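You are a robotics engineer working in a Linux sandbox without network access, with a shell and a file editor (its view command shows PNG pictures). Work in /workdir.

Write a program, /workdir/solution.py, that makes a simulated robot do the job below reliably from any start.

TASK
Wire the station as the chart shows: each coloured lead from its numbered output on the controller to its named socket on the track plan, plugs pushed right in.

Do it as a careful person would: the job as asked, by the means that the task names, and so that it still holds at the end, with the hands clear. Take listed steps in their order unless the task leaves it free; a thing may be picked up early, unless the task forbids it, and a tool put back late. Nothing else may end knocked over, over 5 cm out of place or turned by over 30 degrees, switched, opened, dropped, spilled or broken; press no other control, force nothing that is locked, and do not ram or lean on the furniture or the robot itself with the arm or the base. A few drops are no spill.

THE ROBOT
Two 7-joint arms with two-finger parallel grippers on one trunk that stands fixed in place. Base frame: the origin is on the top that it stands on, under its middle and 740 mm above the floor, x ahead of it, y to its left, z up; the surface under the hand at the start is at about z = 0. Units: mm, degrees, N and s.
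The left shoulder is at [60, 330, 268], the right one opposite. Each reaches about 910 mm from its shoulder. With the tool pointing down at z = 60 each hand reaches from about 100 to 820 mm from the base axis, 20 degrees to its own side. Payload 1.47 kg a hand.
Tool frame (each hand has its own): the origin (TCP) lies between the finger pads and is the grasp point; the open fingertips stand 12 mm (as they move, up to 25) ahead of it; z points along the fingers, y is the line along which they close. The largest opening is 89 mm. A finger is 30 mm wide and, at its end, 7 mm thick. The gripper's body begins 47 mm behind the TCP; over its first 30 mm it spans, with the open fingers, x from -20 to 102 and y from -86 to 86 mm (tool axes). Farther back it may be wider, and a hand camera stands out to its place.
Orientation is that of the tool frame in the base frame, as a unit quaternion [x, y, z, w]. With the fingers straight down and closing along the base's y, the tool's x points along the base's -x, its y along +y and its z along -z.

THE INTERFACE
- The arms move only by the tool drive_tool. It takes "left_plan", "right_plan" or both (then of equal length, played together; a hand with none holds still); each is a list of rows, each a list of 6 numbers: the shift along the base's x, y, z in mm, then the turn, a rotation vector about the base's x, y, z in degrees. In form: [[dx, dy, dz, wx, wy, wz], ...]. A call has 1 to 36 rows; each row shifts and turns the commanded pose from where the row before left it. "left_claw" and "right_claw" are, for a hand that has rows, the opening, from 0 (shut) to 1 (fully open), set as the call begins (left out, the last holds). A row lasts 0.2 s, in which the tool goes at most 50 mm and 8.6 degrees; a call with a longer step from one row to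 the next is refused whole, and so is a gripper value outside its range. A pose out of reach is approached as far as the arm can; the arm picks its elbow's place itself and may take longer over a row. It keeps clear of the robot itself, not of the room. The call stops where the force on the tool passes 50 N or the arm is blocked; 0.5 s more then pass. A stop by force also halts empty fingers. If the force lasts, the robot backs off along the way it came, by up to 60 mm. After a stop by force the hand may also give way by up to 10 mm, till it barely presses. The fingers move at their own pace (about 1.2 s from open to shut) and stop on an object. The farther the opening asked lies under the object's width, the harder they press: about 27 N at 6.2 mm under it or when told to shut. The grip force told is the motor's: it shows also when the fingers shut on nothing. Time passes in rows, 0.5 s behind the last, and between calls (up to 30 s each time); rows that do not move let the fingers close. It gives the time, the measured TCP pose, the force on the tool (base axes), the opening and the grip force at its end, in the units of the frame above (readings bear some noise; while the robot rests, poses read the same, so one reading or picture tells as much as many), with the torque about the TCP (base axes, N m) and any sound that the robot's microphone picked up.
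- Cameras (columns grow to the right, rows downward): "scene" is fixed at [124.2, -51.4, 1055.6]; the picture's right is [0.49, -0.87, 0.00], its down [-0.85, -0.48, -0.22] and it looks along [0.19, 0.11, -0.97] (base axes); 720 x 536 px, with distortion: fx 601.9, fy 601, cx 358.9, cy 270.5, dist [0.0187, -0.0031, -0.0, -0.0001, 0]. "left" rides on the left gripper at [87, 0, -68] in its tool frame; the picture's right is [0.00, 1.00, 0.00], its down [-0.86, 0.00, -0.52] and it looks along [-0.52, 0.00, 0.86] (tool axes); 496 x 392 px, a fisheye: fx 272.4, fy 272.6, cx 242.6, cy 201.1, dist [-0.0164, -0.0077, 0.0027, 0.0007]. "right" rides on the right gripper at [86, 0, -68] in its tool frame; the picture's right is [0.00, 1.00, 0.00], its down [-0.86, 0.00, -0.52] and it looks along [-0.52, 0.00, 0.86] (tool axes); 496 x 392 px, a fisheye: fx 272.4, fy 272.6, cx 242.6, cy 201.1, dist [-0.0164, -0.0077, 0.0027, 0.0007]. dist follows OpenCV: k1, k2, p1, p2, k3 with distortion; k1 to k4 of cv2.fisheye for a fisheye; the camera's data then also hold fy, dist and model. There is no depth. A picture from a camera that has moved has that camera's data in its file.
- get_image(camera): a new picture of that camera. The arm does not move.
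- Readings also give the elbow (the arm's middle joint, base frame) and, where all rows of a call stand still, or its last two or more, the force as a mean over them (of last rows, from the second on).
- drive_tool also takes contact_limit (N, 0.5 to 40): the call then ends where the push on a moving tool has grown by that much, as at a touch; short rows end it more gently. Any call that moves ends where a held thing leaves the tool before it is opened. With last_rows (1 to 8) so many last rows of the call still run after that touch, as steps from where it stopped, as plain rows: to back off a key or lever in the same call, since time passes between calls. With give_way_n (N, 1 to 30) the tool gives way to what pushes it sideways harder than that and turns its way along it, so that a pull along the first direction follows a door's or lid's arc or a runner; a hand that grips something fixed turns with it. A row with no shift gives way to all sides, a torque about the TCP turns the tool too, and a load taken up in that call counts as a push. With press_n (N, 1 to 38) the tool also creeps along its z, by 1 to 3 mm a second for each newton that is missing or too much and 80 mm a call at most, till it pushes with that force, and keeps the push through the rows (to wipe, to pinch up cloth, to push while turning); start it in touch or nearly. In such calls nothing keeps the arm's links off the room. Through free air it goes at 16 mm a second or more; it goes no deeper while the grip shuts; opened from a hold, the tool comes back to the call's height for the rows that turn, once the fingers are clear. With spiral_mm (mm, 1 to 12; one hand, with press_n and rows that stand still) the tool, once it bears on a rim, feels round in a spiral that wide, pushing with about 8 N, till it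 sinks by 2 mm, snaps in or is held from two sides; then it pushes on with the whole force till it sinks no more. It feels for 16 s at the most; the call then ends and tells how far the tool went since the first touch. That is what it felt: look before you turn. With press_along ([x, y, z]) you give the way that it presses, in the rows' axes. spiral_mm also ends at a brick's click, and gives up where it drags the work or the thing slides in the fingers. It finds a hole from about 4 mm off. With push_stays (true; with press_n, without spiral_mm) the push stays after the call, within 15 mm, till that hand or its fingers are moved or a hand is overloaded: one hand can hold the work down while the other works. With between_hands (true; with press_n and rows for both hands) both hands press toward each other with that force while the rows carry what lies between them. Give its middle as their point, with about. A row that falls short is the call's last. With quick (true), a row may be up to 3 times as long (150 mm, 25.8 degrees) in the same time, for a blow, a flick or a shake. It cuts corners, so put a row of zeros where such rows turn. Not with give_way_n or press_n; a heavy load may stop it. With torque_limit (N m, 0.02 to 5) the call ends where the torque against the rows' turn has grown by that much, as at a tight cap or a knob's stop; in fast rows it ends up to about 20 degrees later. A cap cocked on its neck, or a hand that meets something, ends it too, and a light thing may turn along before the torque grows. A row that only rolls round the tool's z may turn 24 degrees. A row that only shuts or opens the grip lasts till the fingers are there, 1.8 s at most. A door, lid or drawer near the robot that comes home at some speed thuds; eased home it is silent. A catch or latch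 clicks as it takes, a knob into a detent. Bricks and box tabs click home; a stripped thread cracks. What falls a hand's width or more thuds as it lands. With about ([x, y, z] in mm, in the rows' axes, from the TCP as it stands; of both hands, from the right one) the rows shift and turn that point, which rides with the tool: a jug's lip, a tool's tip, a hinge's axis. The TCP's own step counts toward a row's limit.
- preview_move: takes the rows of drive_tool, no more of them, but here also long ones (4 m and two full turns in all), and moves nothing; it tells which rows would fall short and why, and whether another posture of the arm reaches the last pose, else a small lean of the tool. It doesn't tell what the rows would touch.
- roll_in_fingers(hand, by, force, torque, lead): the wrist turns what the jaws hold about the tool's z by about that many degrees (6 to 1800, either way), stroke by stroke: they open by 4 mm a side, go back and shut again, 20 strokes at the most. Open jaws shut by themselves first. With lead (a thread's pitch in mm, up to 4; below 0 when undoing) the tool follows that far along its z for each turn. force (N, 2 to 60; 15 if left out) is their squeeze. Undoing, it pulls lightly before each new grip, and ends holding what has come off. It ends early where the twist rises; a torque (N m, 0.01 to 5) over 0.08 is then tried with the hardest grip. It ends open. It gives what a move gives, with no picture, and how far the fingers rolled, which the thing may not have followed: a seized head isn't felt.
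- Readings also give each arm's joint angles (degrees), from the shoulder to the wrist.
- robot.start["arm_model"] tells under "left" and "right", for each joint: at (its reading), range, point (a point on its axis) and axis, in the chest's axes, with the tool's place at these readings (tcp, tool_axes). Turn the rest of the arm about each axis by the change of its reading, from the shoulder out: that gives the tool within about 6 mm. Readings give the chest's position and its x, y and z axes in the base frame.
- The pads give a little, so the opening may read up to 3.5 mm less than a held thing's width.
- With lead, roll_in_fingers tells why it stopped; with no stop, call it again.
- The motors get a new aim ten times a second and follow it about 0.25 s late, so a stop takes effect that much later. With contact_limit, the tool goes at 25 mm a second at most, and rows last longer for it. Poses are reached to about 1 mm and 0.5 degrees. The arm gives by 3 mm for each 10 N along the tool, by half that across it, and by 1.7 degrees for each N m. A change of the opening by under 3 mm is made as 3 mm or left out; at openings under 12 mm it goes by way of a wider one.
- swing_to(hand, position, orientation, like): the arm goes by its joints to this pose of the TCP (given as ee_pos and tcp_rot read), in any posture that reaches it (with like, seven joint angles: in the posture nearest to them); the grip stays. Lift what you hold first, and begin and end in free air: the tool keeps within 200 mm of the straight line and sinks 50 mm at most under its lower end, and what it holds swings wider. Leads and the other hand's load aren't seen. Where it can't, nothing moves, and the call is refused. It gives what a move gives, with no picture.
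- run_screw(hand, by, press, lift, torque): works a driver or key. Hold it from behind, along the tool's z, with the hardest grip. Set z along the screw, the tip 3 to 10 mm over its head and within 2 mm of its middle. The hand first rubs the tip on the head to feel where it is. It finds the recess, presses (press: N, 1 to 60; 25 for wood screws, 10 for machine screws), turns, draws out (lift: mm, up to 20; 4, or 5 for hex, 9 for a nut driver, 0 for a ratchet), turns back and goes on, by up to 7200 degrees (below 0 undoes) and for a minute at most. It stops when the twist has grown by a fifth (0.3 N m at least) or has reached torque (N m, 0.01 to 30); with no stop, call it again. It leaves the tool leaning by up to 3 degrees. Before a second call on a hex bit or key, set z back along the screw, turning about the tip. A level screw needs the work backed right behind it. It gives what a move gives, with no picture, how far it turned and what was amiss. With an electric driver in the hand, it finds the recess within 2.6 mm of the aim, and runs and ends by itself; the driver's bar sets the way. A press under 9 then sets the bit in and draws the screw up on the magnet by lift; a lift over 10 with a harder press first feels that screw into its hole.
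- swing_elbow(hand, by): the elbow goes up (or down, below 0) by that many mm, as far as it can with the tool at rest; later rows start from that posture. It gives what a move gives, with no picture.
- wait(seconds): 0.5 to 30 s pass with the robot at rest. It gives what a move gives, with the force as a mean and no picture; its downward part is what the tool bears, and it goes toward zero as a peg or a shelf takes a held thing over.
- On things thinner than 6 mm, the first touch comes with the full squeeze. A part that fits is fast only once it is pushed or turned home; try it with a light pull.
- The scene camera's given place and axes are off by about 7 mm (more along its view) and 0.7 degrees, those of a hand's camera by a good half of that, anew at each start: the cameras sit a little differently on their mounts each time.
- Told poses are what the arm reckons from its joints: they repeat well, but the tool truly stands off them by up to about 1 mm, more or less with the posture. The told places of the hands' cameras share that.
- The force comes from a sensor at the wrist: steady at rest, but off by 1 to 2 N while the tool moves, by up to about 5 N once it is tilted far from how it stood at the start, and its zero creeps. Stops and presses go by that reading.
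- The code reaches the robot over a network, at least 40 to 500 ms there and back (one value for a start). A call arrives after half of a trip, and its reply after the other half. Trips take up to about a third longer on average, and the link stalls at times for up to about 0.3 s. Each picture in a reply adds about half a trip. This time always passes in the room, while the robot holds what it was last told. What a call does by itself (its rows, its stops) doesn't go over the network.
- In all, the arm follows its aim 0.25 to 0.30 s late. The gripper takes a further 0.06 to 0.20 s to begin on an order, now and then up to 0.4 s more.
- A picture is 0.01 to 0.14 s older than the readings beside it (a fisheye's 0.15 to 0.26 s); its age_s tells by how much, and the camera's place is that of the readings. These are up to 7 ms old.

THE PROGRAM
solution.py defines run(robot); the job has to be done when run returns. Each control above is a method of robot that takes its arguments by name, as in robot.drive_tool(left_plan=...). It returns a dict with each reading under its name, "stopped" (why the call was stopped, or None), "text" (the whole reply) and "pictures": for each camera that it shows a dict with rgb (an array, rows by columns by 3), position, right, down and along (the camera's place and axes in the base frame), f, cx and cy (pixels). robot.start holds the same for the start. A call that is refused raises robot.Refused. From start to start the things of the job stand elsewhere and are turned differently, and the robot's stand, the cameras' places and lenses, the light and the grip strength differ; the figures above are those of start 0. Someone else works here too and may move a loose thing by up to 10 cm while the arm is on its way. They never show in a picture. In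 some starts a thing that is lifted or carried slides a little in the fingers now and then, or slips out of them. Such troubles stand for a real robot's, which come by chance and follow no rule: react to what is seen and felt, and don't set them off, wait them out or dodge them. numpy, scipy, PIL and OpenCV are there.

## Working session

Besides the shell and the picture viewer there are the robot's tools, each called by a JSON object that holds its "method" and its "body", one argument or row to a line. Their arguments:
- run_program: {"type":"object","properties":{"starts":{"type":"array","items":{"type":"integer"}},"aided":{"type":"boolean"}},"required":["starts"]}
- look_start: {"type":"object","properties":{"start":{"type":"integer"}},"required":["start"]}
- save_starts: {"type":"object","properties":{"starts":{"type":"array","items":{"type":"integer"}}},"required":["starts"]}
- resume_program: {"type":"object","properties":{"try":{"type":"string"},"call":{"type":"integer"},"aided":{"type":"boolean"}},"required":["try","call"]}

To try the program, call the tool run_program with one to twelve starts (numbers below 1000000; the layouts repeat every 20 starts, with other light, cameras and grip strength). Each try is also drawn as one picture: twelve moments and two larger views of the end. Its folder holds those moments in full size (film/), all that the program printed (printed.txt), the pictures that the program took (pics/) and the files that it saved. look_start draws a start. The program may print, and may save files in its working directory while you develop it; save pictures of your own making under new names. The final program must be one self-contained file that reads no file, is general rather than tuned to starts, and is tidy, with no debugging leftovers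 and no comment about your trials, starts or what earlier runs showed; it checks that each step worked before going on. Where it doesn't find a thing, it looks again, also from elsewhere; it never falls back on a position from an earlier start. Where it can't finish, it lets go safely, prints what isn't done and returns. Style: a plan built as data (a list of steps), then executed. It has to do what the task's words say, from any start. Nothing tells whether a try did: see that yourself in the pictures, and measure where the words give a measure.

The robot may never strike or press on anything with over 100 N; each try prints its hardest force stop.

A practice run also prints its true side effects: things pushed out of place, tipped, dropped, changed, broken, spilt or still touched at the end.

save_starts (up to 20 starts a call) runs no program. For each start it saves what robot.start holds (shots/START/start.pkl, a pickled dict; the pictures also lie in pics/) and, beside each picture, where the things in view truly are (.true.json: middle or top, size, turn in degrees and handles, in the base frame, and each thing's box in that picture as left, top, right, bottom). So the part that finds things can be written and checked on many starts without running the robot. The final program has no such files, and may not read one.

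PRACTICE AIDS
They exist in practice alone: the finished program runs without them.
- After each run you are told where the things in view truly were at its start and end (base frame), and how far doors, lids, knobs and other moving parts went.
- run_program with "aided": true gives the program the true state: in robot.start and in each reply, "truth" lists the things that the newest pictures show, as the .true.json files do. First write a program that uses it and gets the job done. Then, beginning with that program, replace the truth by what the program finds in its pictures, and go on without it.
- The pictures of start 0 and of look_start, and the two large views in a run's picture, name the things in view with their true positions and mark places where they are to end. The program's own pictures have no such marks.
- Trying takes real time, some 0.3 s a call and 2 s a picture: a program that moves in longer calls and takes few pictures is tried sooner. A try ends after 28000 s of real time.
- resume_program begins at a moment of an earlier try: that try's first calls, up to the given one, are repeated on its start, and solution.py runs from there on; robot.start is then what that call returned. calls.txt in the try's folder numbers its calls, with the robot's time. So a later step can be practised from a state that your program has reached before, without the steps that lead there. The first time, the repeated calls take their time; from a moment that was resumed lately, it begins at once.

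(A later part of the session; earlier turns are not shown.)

View /workdir/runs/002_start9/pics/000_scene.png

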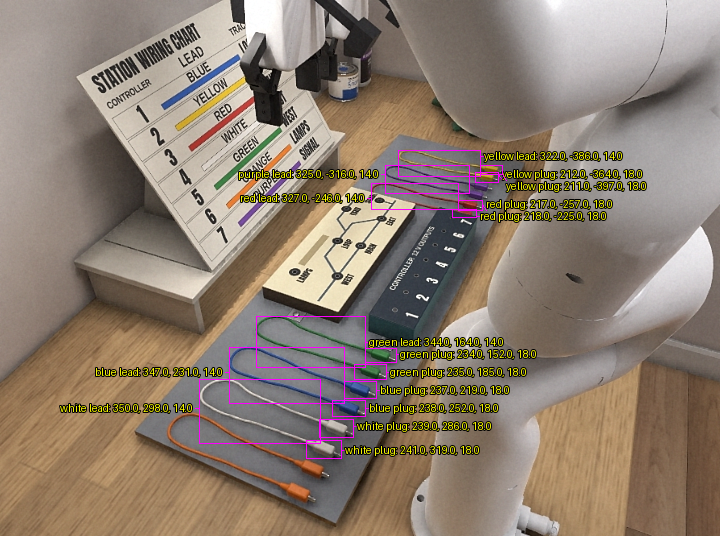

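```bash
cd /workdir; python3 -c "
import cv2,numpy as np
a=cv2.imread('shots/9/pics/000_scene.png')[300:530,130:420]
b=cv2.imread('shots/15/pics/000_scene.png')[300:530,110:400]
cv2.imwrite('/tmp/a.png',cv2.resize(np.hstack([a,b]),None,fx=2.6,fy=2.6,interpolation=cv2.INTER_CUBIC))
"; ls -R runs
```

```text
runs:
002_start9

runs/002_start9:
pics

runs/002_start9/pics:
000_left.json
000_left.png
000_right.json
000_right.png
000_scene.json
000_scene.png
```

View /tmp/a.png

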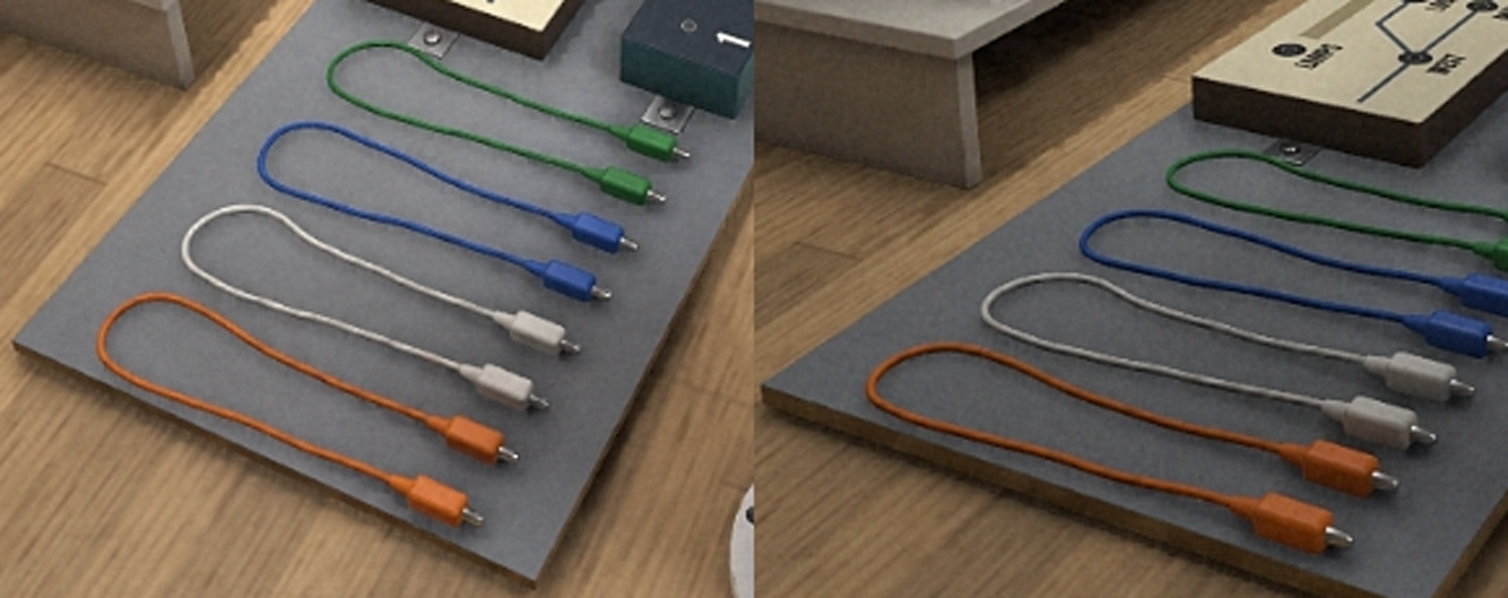

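```bash
mkdir -p /workdir/dev && cd /workdir/dev && cat > lib0.py <<'EOF'
import time, pickle
import numpy as np, cv2
from scipy.spatial.transform import Rotation as Rot

def tool_rot(yaw=0.0, lean=0.0):
    """lean>0: camera side up (fingers point toward the camera's side); yaw 0: camera on the robot's side."""
    return (Rot.from_euler('z', yaw, degrees=True) * Rot.from_euler('y', 180 + lean, degrees=True)).as_matrix()

class Bot:
    def __init__(s, robot):
        s.r = robot; s.st = dict(robot.start); s.n = 0; s.log = []
    def upd(s, rep):
        s.st.update(rep); return rep
    def pose(s, h):
        return np.array(s.st[h + '_ee_pos'], float), Rot.from_quat(s.st[h + '_tcp_rot']).as_matrix()
    def rows(s, h, p, R, step=45., turn=8.):
        p0, R0 = s.pose(h)
        d = np.array(p, float) - p0
        w = Rot.from_matrix(R @ R0.T).as_rotvec(degrees=True)
        n = int(max(1, np.ceil(np.linalg.norm(d) / step), np.ceil(np.linalg.norm(w) / turn)))
        return [list(map(float, np.r_[d, w] / n))] * n
    def move(s, h, p, R=None, claw=None, step=45., turn=8., show=False, **kw):
        if R is None: R = s.pose(h)[1]
        rows = s.rows(h, p, R, step, turn)
        while rows:
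            a = {h + '_plan': rows[:36]}
            if claw is not None: a[h + '_claw'] = claw
            rep = s.upd(s.r.drive_tool(**a, **kw)); rows = rows[36:]
            if rep['stopped']: break
        q, Q = s.pose(h)
        print(h, 'to', np.round(p, 1), 'at', q, 'rot err %.1f' % np.degrees(Rot.from_matrix(R @ Q.T).magnitude()), 'stop', rep['stopped'], 'F', rep[h + '_contact_force'], 'open', rep[h + '_opening'], 'J', rep[h + '_joint angles'], 't', rep['t'], list(rep.get('pictures', {})))
        if show: print(rep['text'])
        return rep
    def pic(s, cam, tag=''):
        rep = s.upd(s.r.get_image(camera=cam))
        p = rep['pictures'][cam]
        s.log.append(dict(tag=tag, cam=cam, pic=p, st={k: v for k, v in s.st.items() if k not in ('pictures', 'arm_model')}))
        return p
    def save(s):
        pickle.dump(s.log, open('log.pkl', 'wb'))
EOF
cat > e1.py <<'EOF'
def run(robot):
    b = Bot(robot)
    try:
        b.move('right', [380, -420, 300], tool_rot(0, 0), show=True)
        R = tool_rot(0, 31)
        b.move('left', [300, 150, 220], R)
        b.pic('left')
        b.move('left', [270, -20, 200], R)
        rep = robot.get_image(camera='left'); print(rep['text'], rep.keys())
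        b.pic('left')
        b.move('left', [270, 60, 110], R); b.pic('left')
        b.move('left', [270, -100, 110], R); b.pic('left')
        b.move('left', [330, -100, 110], R); b.pic('left')
        b.move('left', [330, 60, 110], R); b.pic('left')
        b.move('left', [240, 200, 80], R); b.pic('left')
        b.move('left', [300, 100, 250], tool_rot(0, 0), claw=0.3); b.pic('left')
        b.move('right', [300, -120, 200], tool_rot(90, -30)); b.pic('right')
        b.move('left', [300, 100, 200], tool_rot(-90, 0)); b.pic('right')
        b.move('left', [300, 100, 200], tool_rot(-90, 0), claw=0.13); b.upd(robot.wait(seconds=1)); b.pic('right'); b.pic('left')
        b.pic('scene')
        print(robot.preview_move(left_plan=[[0,0,-100,0,0,0],[900,0,0,0,0,0]]))
    finally:
        b.save()
EOF
cat lib0.py e1.py > ../solution.py
```

```text
(no output)
```

{"method": "run_program", "body": {
  "starts": [0],
  "aided": true
}}

```text
start 0: the program ran to its end; ended at 31 s after 28 calls; force stops 0; side effects: none; picture: runs/003_start0/film.png
truly, at the start (base frame, mm): red lead middle [347.0, -247.0, 14.0]; red plug middle [237.0, -226.0, 18.0], turned 88.0 degrees; red plug middle [236.0, -259.0, 18.0], turned 88.0 degrees; blue lead middle [366.0, 230.0, 14.0]; blue plug middle [257.0, 250.0, 18.0], turned 88.0 degrees; blue plug middle [255.0, 217.0, 18.0], turned 88.0 degrees; yellow lead middle [341.0, -388.0, 14.0]; yellow plug middle [232.0, -366.0, 18.0], turned 88.0 degrees; yellow plug middle [231.0, -399.0, 18.0], turned 88.0 degrees; green lead middle [363.0, 162.0, 14.0]; green plug middle [254.0, 183.0, 18.0], turned 88.0 degrees; green plug middle [253.0, 150.0, 18.0], turned 88.0 degrees; white lead middle [369.0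, 296.0, 14.0]; white plug middle [259.0, 317.0, 18.0], turned 88.0 degrees; white plug middle [258.0, 284.0, 18.0], turned 88.0 degrees; purple lead middle [344.0, -318.0, 14.0]
truly, at the end (base frame, mm): red lead middle [347.0, -247.0, 14.0]; red plug middle [237.0, -226.0, 18.0], turned 88.0 degrees; red plug middle [236.0, -259.0, 18.0], turned 88.0 degrees; blue lead middle [366.0, 230.0, 14.0]; blue plug middle [257.0, 250.0, 18.0], turned 88.0 degrees; blue plug middle [255.0, 217.0, 18.0], turned 88.0 degrees; yellow lead middle [341.0, -388.0, 14.0]; yellow plug middle [232.0, -366.0, 18.0], turned 88.0 degrees; yellow plug middle [231.0, -399.0, 18.0], turned 88.0 degrees; green lead middle [363.0, 162.0, 14.0]; green plug middle [254.0, 183.0, 18.0], turned 88.0 degrees; green plug middle [253.0, 150.0, 18.0], turned 88.0 degrees; white lead middle [369.0, 296.0, 14.0]; white plug middle [259.0, 317.0, 18.0], turned 88.0 degrees; white plug middle [258.0, 284.0, 18.0], turned 88.0 degrees; purple lead middle [344.0, -318.0, 14.0]
ees; no clear posture reaches the last pose from here)', 'truth': [{'name': 'red lead', 'centre': [347.0, -247.0, 14.0], 'corners': [[259.0, -260.0, 18.0], [415.0, -267.0, 14.0], [417.0, -232.0, 14.0], [260.0, -227.0, 18.0]], 'top_z': 18.0}, {'name': 'red plug', 'centre': [237.0, -226.0, 18.0], 'size': [12.0, 12.0, 46.0], 'yaw': 88.0, 'tilt': 90, 'foot_top_z': [12.0, 24.0]}, {'name': 'red plug', 'centre': [236.0, -259.0, 18.0], 'size': [12.0, 12.0, 46.0], 'yaw': 88.0, 'tilt': 90, 'foot_top_z': [12.0, 24.0]}, {'name': 'blue lead', 'centre': [366.0, 230.0, 14.0], 'corners': [[279.0, 249.0, 18.0], [278.0, 216.0, 18.0], [437.0, 212.0, 14.0], [436.0, 244.0, 14.0]], 'top_z': 18.0}, {'name': 'blue plug', 'centre': [257.0, 250.0, 18.0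], 'size': [12.0, 12.0, 46.0], 'yaw': 88.0, 'tilt': 90, 'foot_top_z': [12.0, 24.0]}, {'name': 'blue plug', 'centre': [255.0, 217.0, 18.0], 'size': [12.0, 12.0, 46.0], 'yaw': 88.0, 'tilt': 90, 'foot_top_z': [12.0, 24.0]}, {'name': 'yellow lead', 'centre': [341.0, -388.0, 14.0], 'corners': [[253.0, -400.0, 18.0], [415.0, -407.0, 14.0], [415.0, -375.0, 14.0], [255.0, -367.0, 18.0]], 'top_z': 18.0}, {'name': 'yellow plug', 'centre': [232.0, -366.0, 18.0], 'size': [12.0, 12.0, 46.0], 'yaw': 88.0, 'tilt': 90, 'foot_top_z': [12.0, 24.0]}, {'name': 'yellow plug', 'centre': [231.0, -399.0, 18.0], 'size': [12.0, 12.0, 46.0], 'yaw': 88.0, 'tilt': 90, 'foot_top_z': [12.0, 24.0]}, {'name': 'green lead', 'centre': [363.0, 162.0, 14.0], 'corners': [[275.0, 149.0, 18.0], [429.0, 140.0, 14.0], [436.0, 174.0, 14.0], [277.0, 182.0, 18.0]], 'top_z': 18.0}, {'name': 'green plug', 'centre': [254.0, 183.0, 18.0], 'size': [12.0, 12.0, 46.0], 'yaw': 88.0, 'tilt': 90, 'foot_top_z': [12.0, 24.0]}, {'name': 'green plug', 'centre': [253.0, 150.0, 18.0], 'size': [12.0, 12.0, 46.0], 'yaw': 88.0, 'tilt': 90, 'foot_top_z': [12.0, 24.0]}, {'name': 'white lead', 'centre': [369.0, 296.0, 14.0], 'corners': [[281.0, 283.0, 18.0], [434.0, 274.0, 14.0], [441.0, 308.0, 14.0], [282.0, 316.0, 18.0]], 'top_z': 18.0}, {'name': 'white plug', 'centre': [259.0, 317.0, 18.0], 'size': [12.0, 12.0, 46.0], 'yaw': 88.0, 'tilt': 90, 'foot_top_z': [12.0, 24.0]}, {'name': 'white plug', 'centre': [258.0, 284.0, 18.0], 'size': [12.0, 12.0, 46.0], 'yaw': 88.0, 'tilt': 90, 'foot_top_z': [12.0, 24.0]}, {'name': 'purple lead', 'centre': [344.0, -318.0, 14.0], 'corners': [[256.0, -330.0, 18.0], [418.0, -337.0, 14.0], [418.0, -305.0, 14.0], [257.0, -297.0, 18.0]], 'top_z': 18.0}], 'pictures': {}}
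```

```bash
cd /workdir/runs/003_start0; ls . pics; cut -c1-330 printed.txt | head -70; cat calls.txt | cut -c1-150 | head
```

```text
.:
calls.txt
film
film.png
log.pkl
pics
printed.txt
solution.py

pics:
000_left.json
000_left.png
000_right.json
000_right.png
000_scene.json
000_scene.png
003_left.json
003_left.png
006_left.json
006_left.png
007_left.json
007_left.png
009_left.json
009_left.png
011_left.json
011_left.png
014_left.json
014_left.png
016_left.json
016_left.png
018_left.json
018_left.png
021_left.json
021_left.png
023_right.json
023_right.png
026_right.json
026_right.png
029_right.json
029_right.png
030_left.json
030_left.png
031_scene.json
031_scene.png
right to [ 380 -420  300] at [ 379.7 -420.6  299.8] rot err 0.3 stop None F [0.0, 0.0, -0.1] open 88.8 J [56.2, -52.7, -48.0, 129.1, -36.1, 91.7, -159.0] t 1.9 []
t: 1.9
left_ee_pos: [375.4, 109.9, 321.8]
left_tcp_rot: [0.0, 1.0, 0.001, 0.001]
left_contact_force: [0.1, -0.1, 0.1]
left_torque: [0.02, 0.01, 0.0]
left_opening: 88.8
left_grasp_force: 0.3
left_joint angles: [46.2, -18.7, -9.5, 120.1, -3.3, 78.3, -142.1]
left_elbow: [35.0, 368.1, 561.9]
right_ee_pos: [379.7, -420.6, 299.8]
right_tcp_rot: [-0.001, 1.0, 0.002, 0.001]
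right_contact_force: [0.0, 0.0, -0.1]
right_torque: [0.0, 0.01, 0.0]
right_opening: 88.8
right_grasp_force: 0.0
right_joint angles: [56.2, -52.7, -48.0, 129.1, -36.1, 91.7, -159.0]
right_elbow: [-25.9, -527.9, 473.1]
right joints allow a turn about the tool's z of: [360.0, -60.0]
chest position: [0.0, -0.0, 268.0]
chest axes: [[1.0, -0.0001, 0.0], [0.0001, 1.0, 0.0], [0.0, 0.0, 1.0]]
left to [300 150 220] at [300.  149.7 219.9] rot err 0.2 stop None F [-0.1, 0.7, 0.2] open 88.8 J [44.8, -9.7, -17.7, 128.3, 11.2, 88.8, -154.9] t 3.4 []
left to [270 -20 200] at [271.  -19.2 199.8] rot err 0.1 stop None F [-0.2, 0.4, 0.1] open 88.8 J [52.8, 6.1, -6.7, 115.2, 22.7, 82.0, -142.0] t 6.1 []
taken dict_keys(['stopped', 'text', 'taken', 'truth', 'pictures'])
left to [270  60 110] at [270.2  60.4 109.8] rot err 0.2 stop None F [-0.1, 0.3, 0.1] open 88.8 J [48.6, 4.7, -8.8, 132.8, 21.6, 68.9, -153.0] t 8.3 []
left to [ 270 -100  110] at [ 270.  -100.7  110.8] rot err 0.6 stop None F [-0.1, 0.3, 0.0] open 88.8 J [56.8, 24.2, -4.1, 105.9, 26.8, 72.4, -140.7] t 10.1 []
left to [ 330 -100  110] at [329.1 -99.7 109.7] rot err 0.5 stop None F [-0.1, 0.2, 0.1] open 88.8 J [51.8, 30.5, -4.8, 96.2, 25.7, 77.0, -143.8] t 12.4 []
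left to [330  60 110] at [331.   58.9 110.3] rot err 0.3 stop None F [-0.2, 0.1, 0.0] open 88.8 J [45.8, 13.1, -11.1, 121.5, 20.0, 73.2, -156.3] t 15.1 []
left to [240 200  80] at [238.8 200.7  79.1] rot err 0.4 stop None F [-0.1, 0.6, 0.2] open 88.8 J [39.3, -9.3, -15.4, 154.3, 11.4, 63.5, -162.7] t 16.9 []
left to [300 100 250] at [300.3  99.1 251. ] rot err 0.3 stop None F [0.3, 0.1, -0.2] open 26.0 J [45.3, -27.4, -1.2, 138.9, -0.6, 68.8, -135.7] t 19.0 []
right to [ 300 -120  200] at [ 307.9 -152.   212.3] rot err 10.9 stop None F [-1.0, 0.2, -0.3] open 88.8 J [109.2, -115.7, -55.4, 155.8, -68.6, 100.4, -175.0] t 22.2 []
left to [300 100 200] at [299.9 100.1 199.8] rot err 0.2 stop None F [-0.4, 0.0, 0.2] open 26.0 J [128.5, -74.4, -60.4, 140.3, -57.5, 95.6, -175.4] t 26.6 []
left to [300 100 200] at [299.9 100.3 199.3] rot err 0.2 stop None F [-0.1, 0.1, 0.1] open 11.2 J [128.4, -74.5, -60.4, 140.4, -57.5, 95.5, -175.4] t 28.4 []
{'stopped': None, 'text': 'left hand would fall short: row 2 (row 2: joint 2, 7 at its end (1 is at the shoulder); short by 848.0 mm and 0.0 degrees; no clear posture reaches the last pose from here)', 'left hand would fall short': 'row 2 (row 2: joint 2, 7 at its end (1 is at the shoulder); short by 848.0 mm and 0.0 degrees; no
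1 1.9 s drive_tool
2 3.4 s drive_tool
3 3.7 s get_image
4 6.1 s drive_tool
5 6.4 s get_image
6 6.8 s get_image
7 8.3 s drive_tool
8 8.5 s get_image
9 10.1 s drive_tool
10 10.3 s get_image
```

View /workdir/runs/003_start0/film.png

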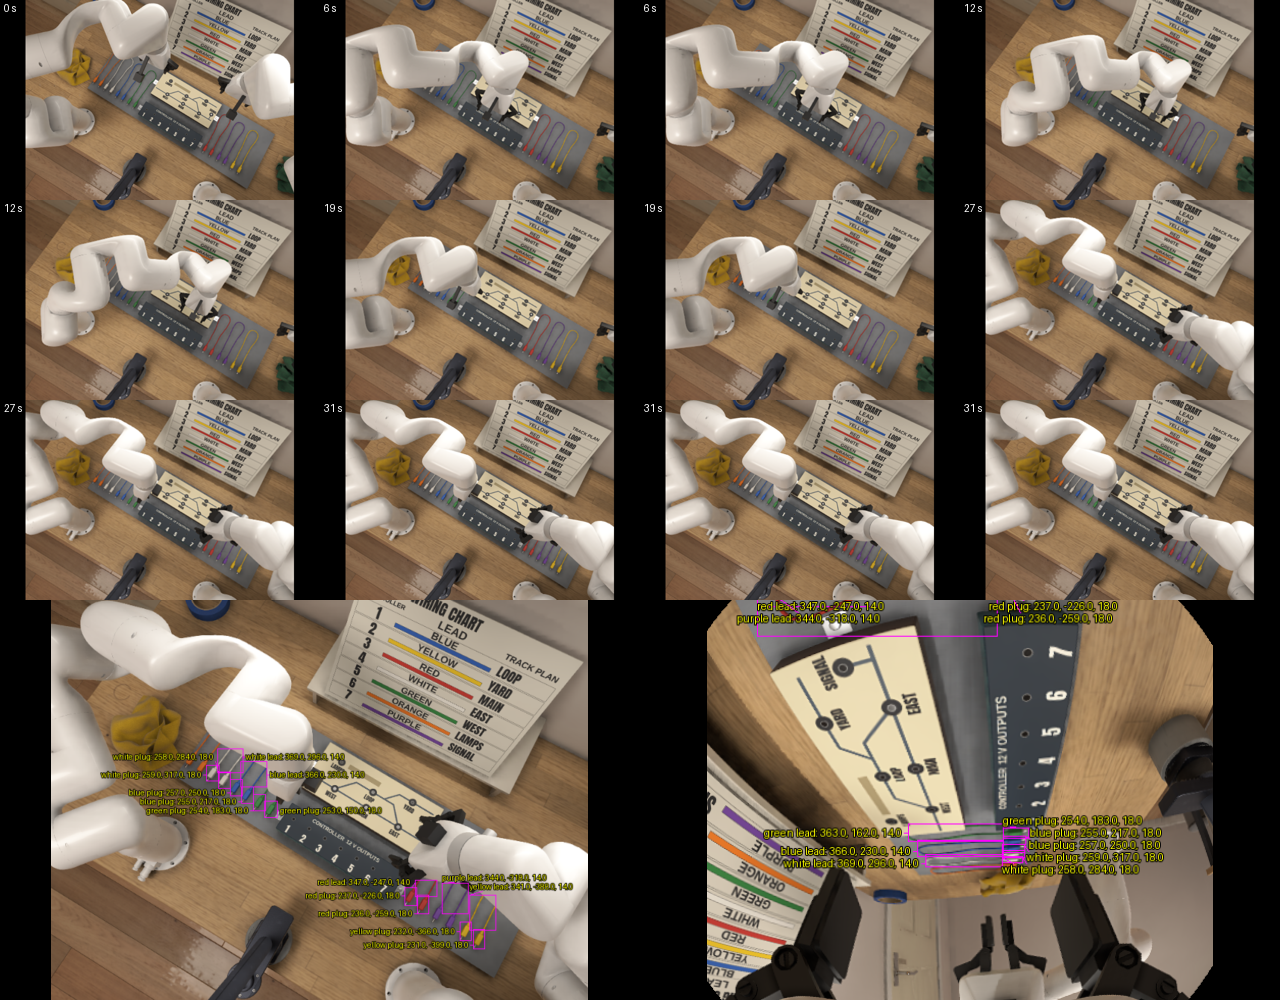

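```bash
cd /workdir/dev; cat > mont.py <<'EOF'
import sys,cv2,numpy as np
def mont(files,out,cols=3,scale=1.0,label=True):
    ims=[]
    for f in files:
        im=cv2.imread(f) if isinstance(f,str) else f
        im=cv2.resize(im,None,fx=scale,fy=scale,interpolation=cv2.INTER_CUBIC if scale>1 else cv2.INTER_AREA)
        if isinstance(f,str) and label: cv2.putText(im,f.split('/')[-1][:-4],(3,14),0,0.5,(0,255,255),1)
        ims.append(im)
    h=max(i.shape[0] for i in ims); w=max(i.shape[1] for i in ims)
    rows=-(-len(ims)//cols); M=np.zeros((rows*h,cols*w,3),np.uint8)
    for k,i in enumerate(ims): M[k//cols*h:k//cols*h+i.shape[0],k%cols*w:k%cols*w+i.shape[1]]=i
    cv2.imwrite(out,M)
if __name__=='__main__':
    mont(sys.argv[3:],'/tmp/a.png',int(sys.argv[1]),float(sys.argv[2]))
EOF
cd ../runs/003_start0/pics; python3 ../../../dev/mont.py 3 1 007_left.png 009_left.png 011_left.png 014_left.png 016_left.png 018_left.png 021_left.png 026_right.png 030_left.png
```

```text
(no output)
```

View /tmp/a.png

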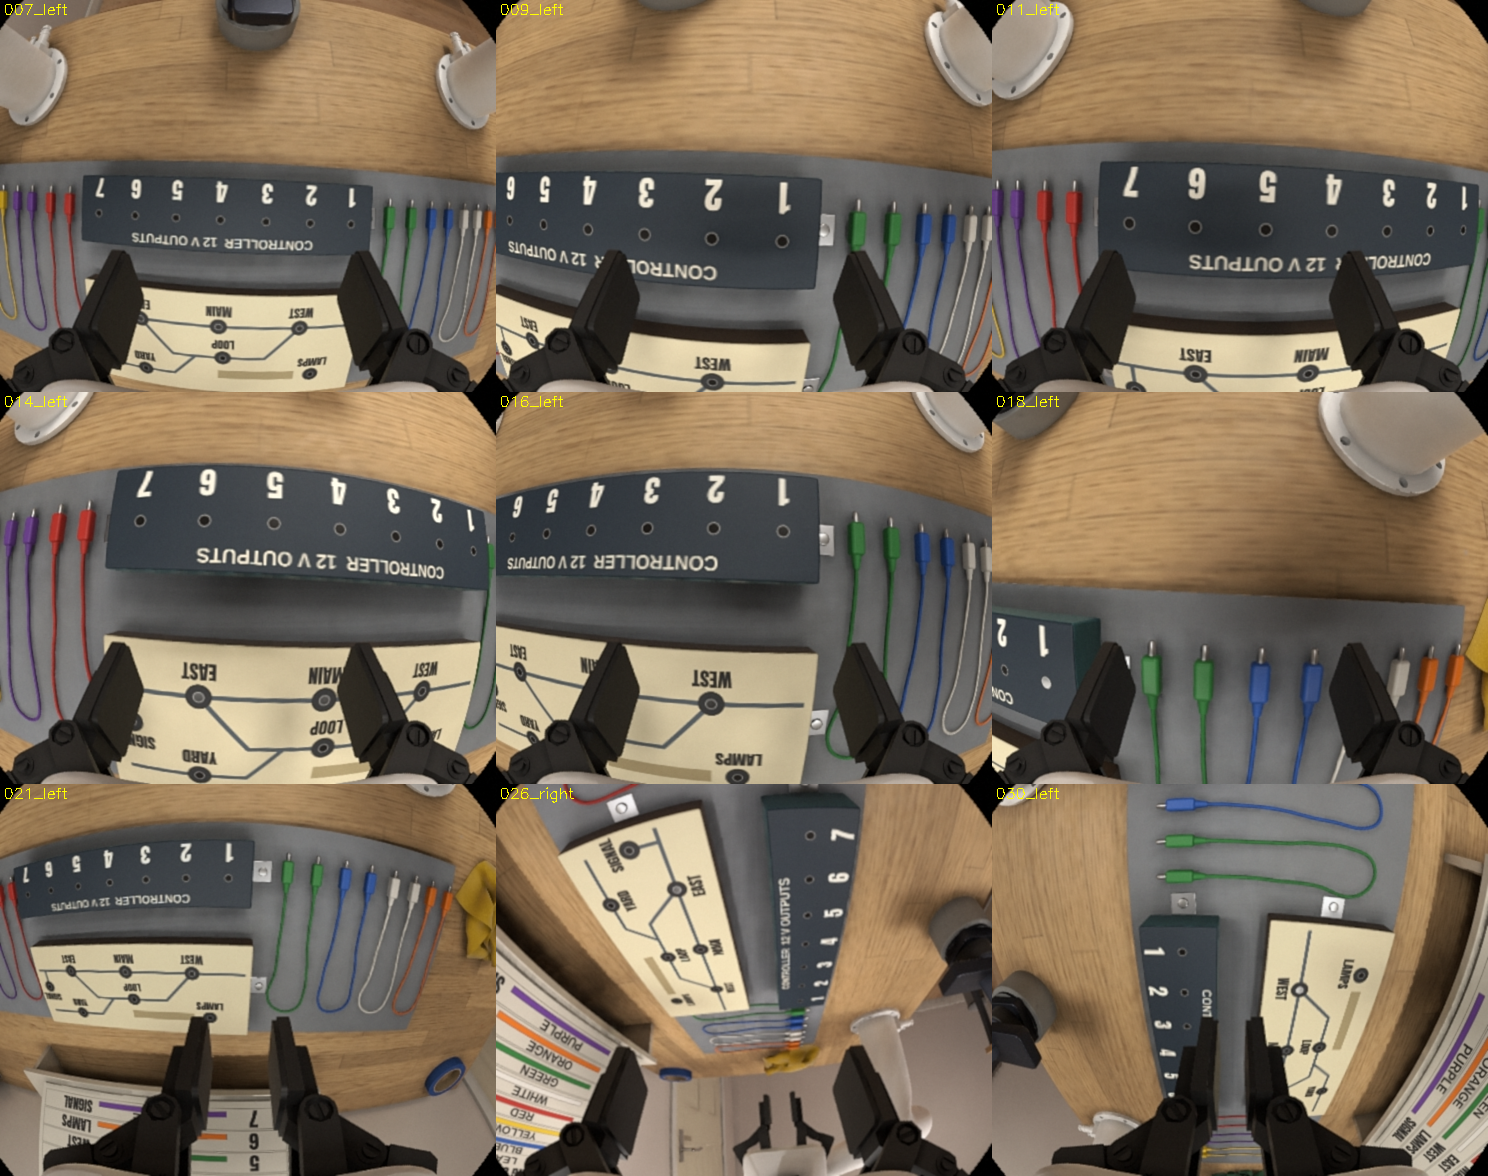

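```bash
cd /workdir/dev; cat > cam.py <<'EOF'
import numpy as np, cv2, pickle, json
def load_png(path):
    p=json.load(open(path[:-4]+'.json')); p={k:(np.array(v) if isinstance(v,list) else v) for k,v in p.items()}
    p['rgb']=cv2.imread(path)[:,:,::-1].copy(); return p
def axes(p): return np.array([p['right'],p['down'],p['along']],float)
def project(p,X):
    q=(np.asarray(X,float)-p['position'])@axes(p).T
    k=p['dist']
    if p['model']=='fisheye':
        r=np.hypot(q[...,0],q[...,1])+1e-9; t=np.arctan2(r,q[...,2]); t2=t*t
        s=t*(1+t2*(k[0]+t2*(k[1]+t2*(k[2]+t2*k[3]))))/r
        x,y=q[...,0]*s,q[...,1]*s
    else:
        x,y=q[...,0]/q[...,2],q[...,1]/q[...,2]; r2=x*x+y*y
        s=1+r2*(k[0]+r2*(k[1]+r2*k[4]))
        x,y=x*s+2*k[2]*x*y+k[3]*(r2+2*x*x), y*s+k[2]*(r2+2*y*y)+2*k[3]*x*y
    return np.stack([p['f']*x+p['cx'],p['fy']*y+p['cy']],-1)
def rays(p,uv):
    uv=np.asarray(uv,float); x=(uv[...,0]-p['cx'])/p['f']; y=(uv[...,1]-p['cy'])/p['fy']; k=p['dist']
    rd=np.hypot(x,y)+1e-12; t=rd.copy()
    if p['model']=='fisheye':
        for _ in range(8): t2=t*t; t=rd/(1+t2*(k[0]+t2*(k[1]+t2*(k[2]+t2*k[3]))))
    else:
        for _ in range(8): t2=t*t; t=rd/(1+t2*(k[0]+t2*(k[1]+t2*k[4])))
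        t=np.arctan(t)
    d=np.stack([x/rd*np.sin(t),y/rd*np.sin(t),np.cos(t)],-1)
    return d@axes(p)
def on_plane(p,uv,z):
    d=rays(p,uv); return p['position']+d*((z-p['position'][2])/d[...,2])[...,None]
def ortho(p,z,x0,x1,y0,y1,res=1.0):
    xs=np.arange(x1,x0,-res); ys=np.arange(y1,y0,-res)
    X=np.stack(list(np.meshgrid(xs,ys,indexing='ij'))+[np.full((len(xs),len(ys)),float(z))],-1)
    uv=project(p,X).astype(np.float32)
    return cv2.remap(p['rgb'],uv[...,0],uv[...,1],cv2.INTER_CUBIC)
def triang(ps,uvs):
    A=np.zeros((3,3));b=np.zeros(3)
    for p,uv in zip(ps,uvs):
        d=rays(p,uv); M=np.eye(3)-np.outer(d,d); A+=M; b+=M@p['position']
    X=np.linalg.solve(A,b); return X,[np.round(project(p,X)-uv,1) for p,uv in zip(ps,uvs)]
EOF
python3 -c "
from cam import *
P={n:load_png(f'../runs/003_start0/pics/{n:03d}_left.png') for n in (7,9,11,14,16,18,21,30)}
def sweep(a,b,box,zs):
    r=[]
    for z in zs:
        A=ortho(P[a],z,*box,0.5).mean(2);B=ortho(P[b],z,*box,0.5).mean(2)
        r.append(np.corrcoef(A.ravel(),B.ravel())[0,1])
    print(a,b,zs[np.argmax(r)],max(r))
zs=np.arange(20,60,.25)
for a,b in [(14,16),(9,16),(9,11),(11,14),(21,16),(21,30)]: sweep(a,b,(215,272,-60,80),zs)
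for a,b in [(14,16),(21,16),(21,7),(21,14)]: sweep(a,b,(340,400,-60,0),zs)
o=[ortho(P[21],32,190,480,-220,420,.5),ortho(P[21],44,190,320,-220,420,.5)]
cv2.imwrite('/tmp/a.png',np.vstack(o)[:,:,::-1])
"
```

```text
14 16 52.25 0.9677346543437507
9 16 52.5 0.919085563645629
9 11 51.75 0.9653239078567049
11 14 51.75 0.9013381847129713
21 16 47.5 0.9257737639908414
21 30 42.5 0.6381946519684205
14 16 59.75 -0.05708664288625922
21 16 20.75 0.4186878169730915
21 7 40.0 0.7473320043987484
21 14 59.75 -0.03126904064739133
```

View /tmp/a.png

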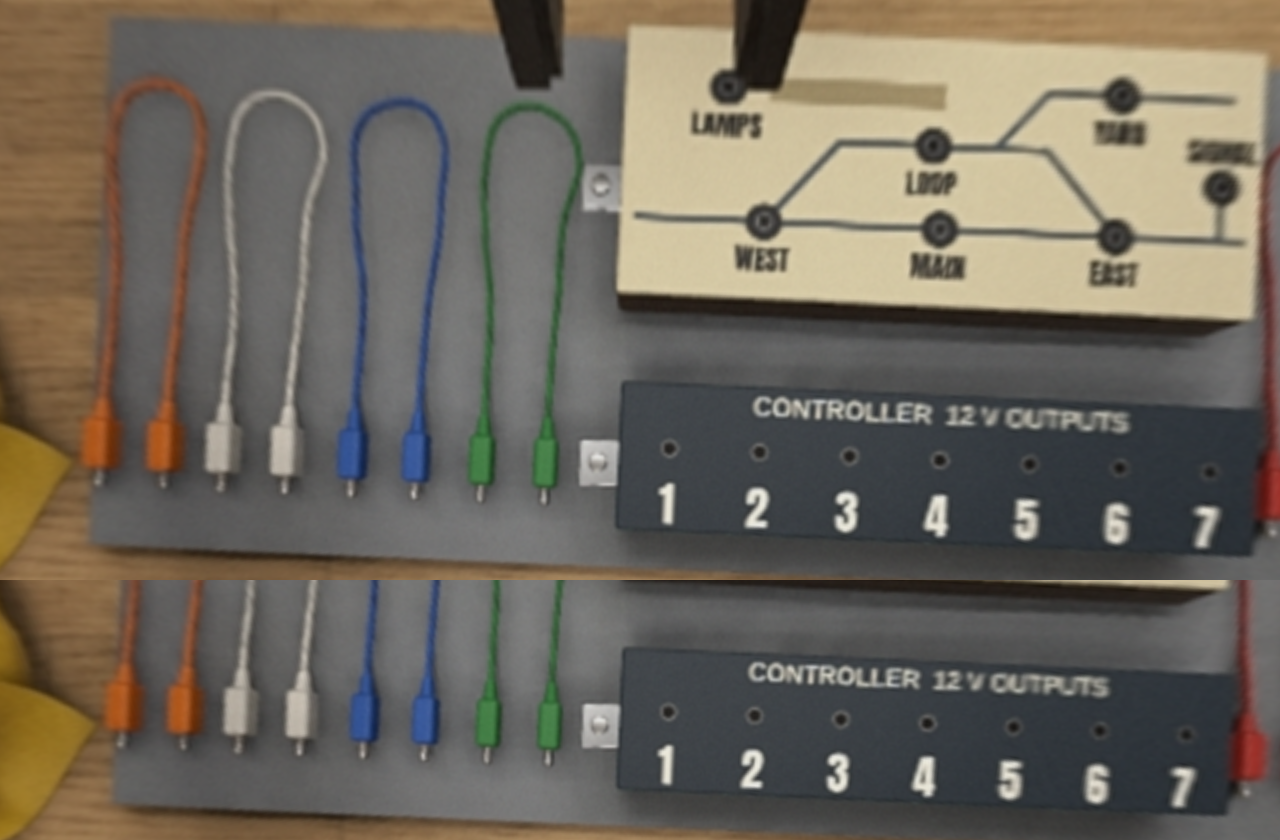

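```bash
cd /workdir/dev; cat > ba0.py <<'EOF'
from cam import *
from scipy.optimize import least_squares
from scipy.spatial.transform import Rotation as Rot
from scipy import ndimage as ndi
P={n:load_png(f'../runs/003_start0/pics/{n:03d}_left.png') for n in (3,7,9,11,14,16,18,21,30)}
def px(u,v,z): 
    return on_plane(P[21],project(P[21],np.array([480-v*.5,420-u*.5,32.])),z)
S={f'{i+1}':px(669+i*90.2,448+i*3.85,50) for i in range(7)}
for n,(u,v) in dict(LAMPS=(728,87),WEST=(764,221),LOOP=(932,146),MAIN=(939,229),YARD=(1122,96),EAST=(1115,237),SIGNAL=(1221,187)).items(): S[n]=px(u,v,38)
obs=[]
for k,p in P.items():
    for n,X in S.items():
        uv=project(p,X)
        if not(10<uv[0]<486 and 10<uv[1]<370): continue
        o=ortho(p,X[2],X[0]-16,X[0]+16,X[1]-16,X[1]+16,.25).mean(2).astype(np.float32)
        yy,xx=np.mgrid[-44:45,-44:45]*.25; r=np.hypot(xx,yy)
        T=(r>8.3)*1. if len(n)>1 else np.where(r<2.6,0,np.where(r<4,1,.4))
        if len(n)==1: T=T[20:-20,20:-20]
        c=cv2.matchTemplate(o,cv2.GaussianBlur(T.astype(np.float32),(0,0),2),cv2.TM_CCOEFF_NORMED)
        i,j=np.unravel_index(c.argmax(),c.shape); h=T.shape[0]//2
        if c.max()>.7: obs.append((k,n,project(p,np.array([X[0]+16-(i+h)*.25,X[1]+16-(j+h)*.25,X[2]]))))
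names=list(S)
def fix(p,c):
    A=axes(p); q=dict(p); q['position']=p['position']+c[:3]@A; B=Rot.from_rotvec(c[3:6],degrees=True).as_matrix()@A
    q['right'],q['down'],q['along']=B; return q
def res(v):
    c=v[:6]; zs=v[6:8]; XY=v[8:].reshape(-1,2); Q={k:fix(p,c) for k,p in P.items()}
    r=[project(Q[k],np.r_[XY[names.index(n)],zs[int(len(n)>1)]])-uv for k,n,uv in obs]
    return np.r_[np.ravel(r),c[:3]/10,c[3:]/1]
v0=np.r_[np.zeros(6),50,38,np.ravel([S[n][:2] for n in names])]
s=least_squares(res,v0,loss='soft_l1',f_scale=.5)
print(len(obs),s.x[:8].round(2),np.median(np.abs(s.fun)))
r=s.fun[:-6].reshape(-1,2)
for k in P: print(k,[ (n,tuple(np.round(e,1).tolist())) for (kk,n,_),e in zip(obs,r) if kk==k][:5])
XY=s.x[8:].reshape(-1,2); d=XY[0]-XY[6]; d/=np.linalg.norm(d); u=np.array([d[1],-d[0]])
print('yaw',np.degrees(np.arctan2(u[1],u[0])))
for n,x in zip(names,XY): print(n,x.round(1),np.round([(x-XY[3])@u,(x-XY[3])@d],1))
pickle.dump((s.x[:6],dict(zip(names,XY))),open('ba0.pkl','wb'))
EOF
python3 ba0.py; python3 mont.py 2 1.3 ../shots/4/pics/000_scene.png ../shots/15/pics/000_scene.png
```

```text
78 [ 1.480e+00  1.300e+00  3.730e+00 -1.000e-02 -1.400e-01  3.000e-02
  4.863e+01  3.829e+01] 0.1317115070664272
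3 [('1', (-0.0, -0.0)), ('2', (-0.1, 0.1)), ('3', (0.0, -0.0)), ('4', (0.0, -0.0)), ('5', (0.0, -0.0))]
7 [('1', (0.4, 0.3)), ('2', (0.3, -0.0)), ('3', (0.6, 0.1)), ('4', (0.4, 0.1)), ('5', (0.5, 0.1))]
9 [('1', (-0.1, -0.2)), ('2', (-0.1, -0.3)), ('3', (0.2, -0.2)), ('4', (-0.1, -0.1)), ('5', (-0.3, -0.1))]
11 [('1', (0.2, 0.1)), ('2', (0.2, 0.1)), ('3', (0.1, 0.2)), ('4', (0.2, -0.1)), ('5', (0.2, -0.1))]
14 [('1', (-0.5, 0.2)), ('2', (-0.4, 0.1)), ('3', (-0.4, 0.2)), ('4', (-0.4, 0.2)), ('5', (-0.2, 0.2))]
16 [('1', (-0.0, -0.0)), ('2', (0.0, 0.2)), ('3', (-0.1, -0.1)), ('4', (-0.0, -0.1)), ('5', (0.0, -0.1))]
18 [('2', (0.1, 0.1))]
21 [('1', (-0.2, -0.1)), ('2', (-0.2, -0.1)), ('3', (-0.3, -0.1)), ('4', (-0.1, 0.1)), ('5', (-0.2, 0.1))]
30 [('1', (-0.1, -0.3)), ('2', (-0.2, -0.1)), ('3', (-0.1, 0.2)), ('LAMPS', (0.3, -0.0)), ('LOOP', (0.2, 0.2))]
yaw -2.396307706354283
1 [256.2  88.3] [ -0.  126.2]
2 [254.3  46.2] [-0.1 84. ]
3 [252.7   4.2] [-0. 42.]
4 [250.9 -37.8] [0. 0.]
5 [249.2 -79.8] [ -0. -42.]
6 [ 247.4 -121.9] [  0.  -84.2]
7 [ 245.6 -164. ] [  -0.  -126.4]
LAMPS [432.1  59.8] [176.9 105.1]
WEST [367.4  42.6] [113.   85.1]
LOOP [404.  -39.3] [153.    4.9]
MAIN [363.9 -43.1] [113.1  -0.6]
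YARD [ 428.3 -130.7] [181.1 -85.4]
EAST [ 360.3 -127.6] [113.  -85.2]
SIGNAL [ 384.1 -178.5] [ 139. -135.]
```

View /tmp/a.png

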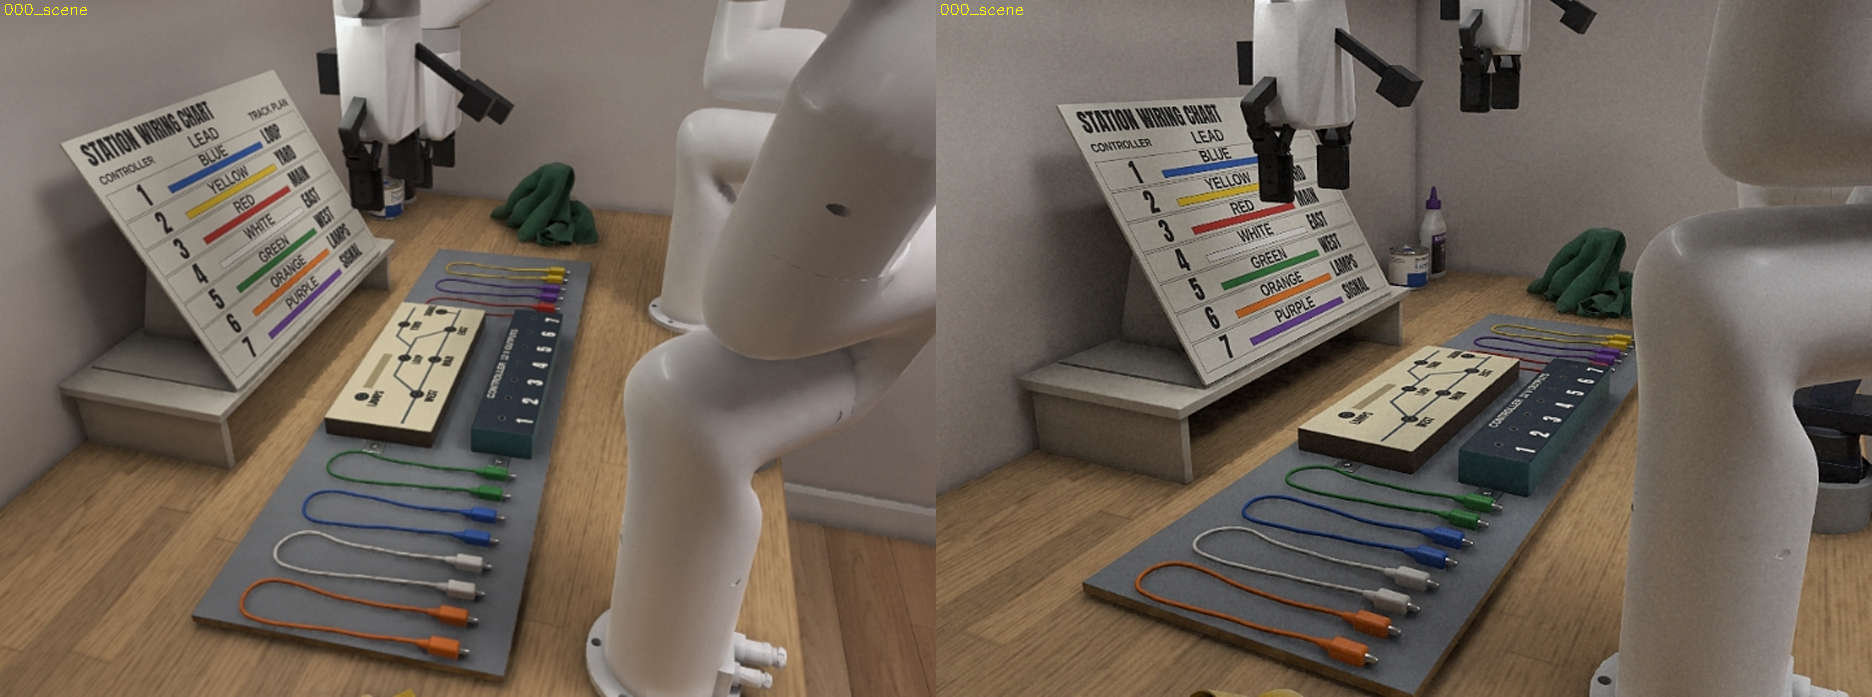

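```bash
cd /workdir/dev; cat > g1.py <<'EOF'
from cam import *
def onY(p,uv,y):
    d=rays(p,uv); return p['position']+d*((y-p['position'][1])/d[1])
p=load_png('../shots/4/pics/000_scene.png'); s=lambda u,v:np.array([u,v])/1.3
f=on_plane(p,s(232,466),0); print('foot',f)
print('shelf corner',onY(p,s(222,410),f[1]+10),'chart bl',onY(p,s(236,389),f[1]-20),'tl',onY(p,s(61,142),f[1]-20))
print('board corners',on_plane(p,s(192,617),12),on_plane(p,s(505,677),12),on_plane(p,s(440,250),12),on_plane(p,s(591,262),12))
p=load_png('../shots/15/pics/000_scene.png'); s=lambda u,v:np.array([u-936,v])/1.3
f=on_plane(p,s(1192,483),0); print('foot',f)
print('shelf corner',onY(p,s(1181,408),f[1]+10),'chart bl',onY(p,s(1206,385),f[1]-20),'tl',onY(p,s(1058,104),f[1]-20))
print('board corners',on_plane(p,s(1084,584),12))
ims=[]
for i in [0,3,7,14,17,6,12,18]:
    p=load_png(f'../shots/{i}/pics/000_scene.png')
    o=ortho(p,76,-100,750,-650,650,2.0).copy()
    for x in range(0,800,100): cv2.line(o,(0,(750-x)//2),(10,(750-x)//2),(255,0,0)); cv2.putText(o,str(x),(12,(750-x)//2+4),0,.35,(255,0,0))
    for y in range(-600,700,200): cv2.putText(o,'|'+str(y),((650-y)//2-2,12),0,.35,(255,0,0))
    ims.append(o[:,:,::-1])
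from mont import mont
mont(ims[:6],'/tmp/a.png',2)
EOF
python3 g1.py
```

```text
foot [545.43006342 200.07261676   0.        ]
shelf corner [536.16560494 210.07261676  84.99813624] chart bl [536.53141421 180.07261676  92.59404144] tl [680.26983725 180.07261676 347.56866721]
board corners [456.67068837 403.09622315  12.        ] [183.15640215 383.29051897  12.        ] [ 510.42767251 -434.91341798   12.        ] [ 241.63066691 -459.0927683    12.        ]
foot [515.44575474 199.23866241   0.        ]
shelf corner [512.67887536 209.23866241  81.50684636] chart bl [505.65703233 179.23866241  94.66298147] tl [644.15521149 179.23866241 345.17961923]
board corners [474.10170305 384.64603091  12.        ]
```

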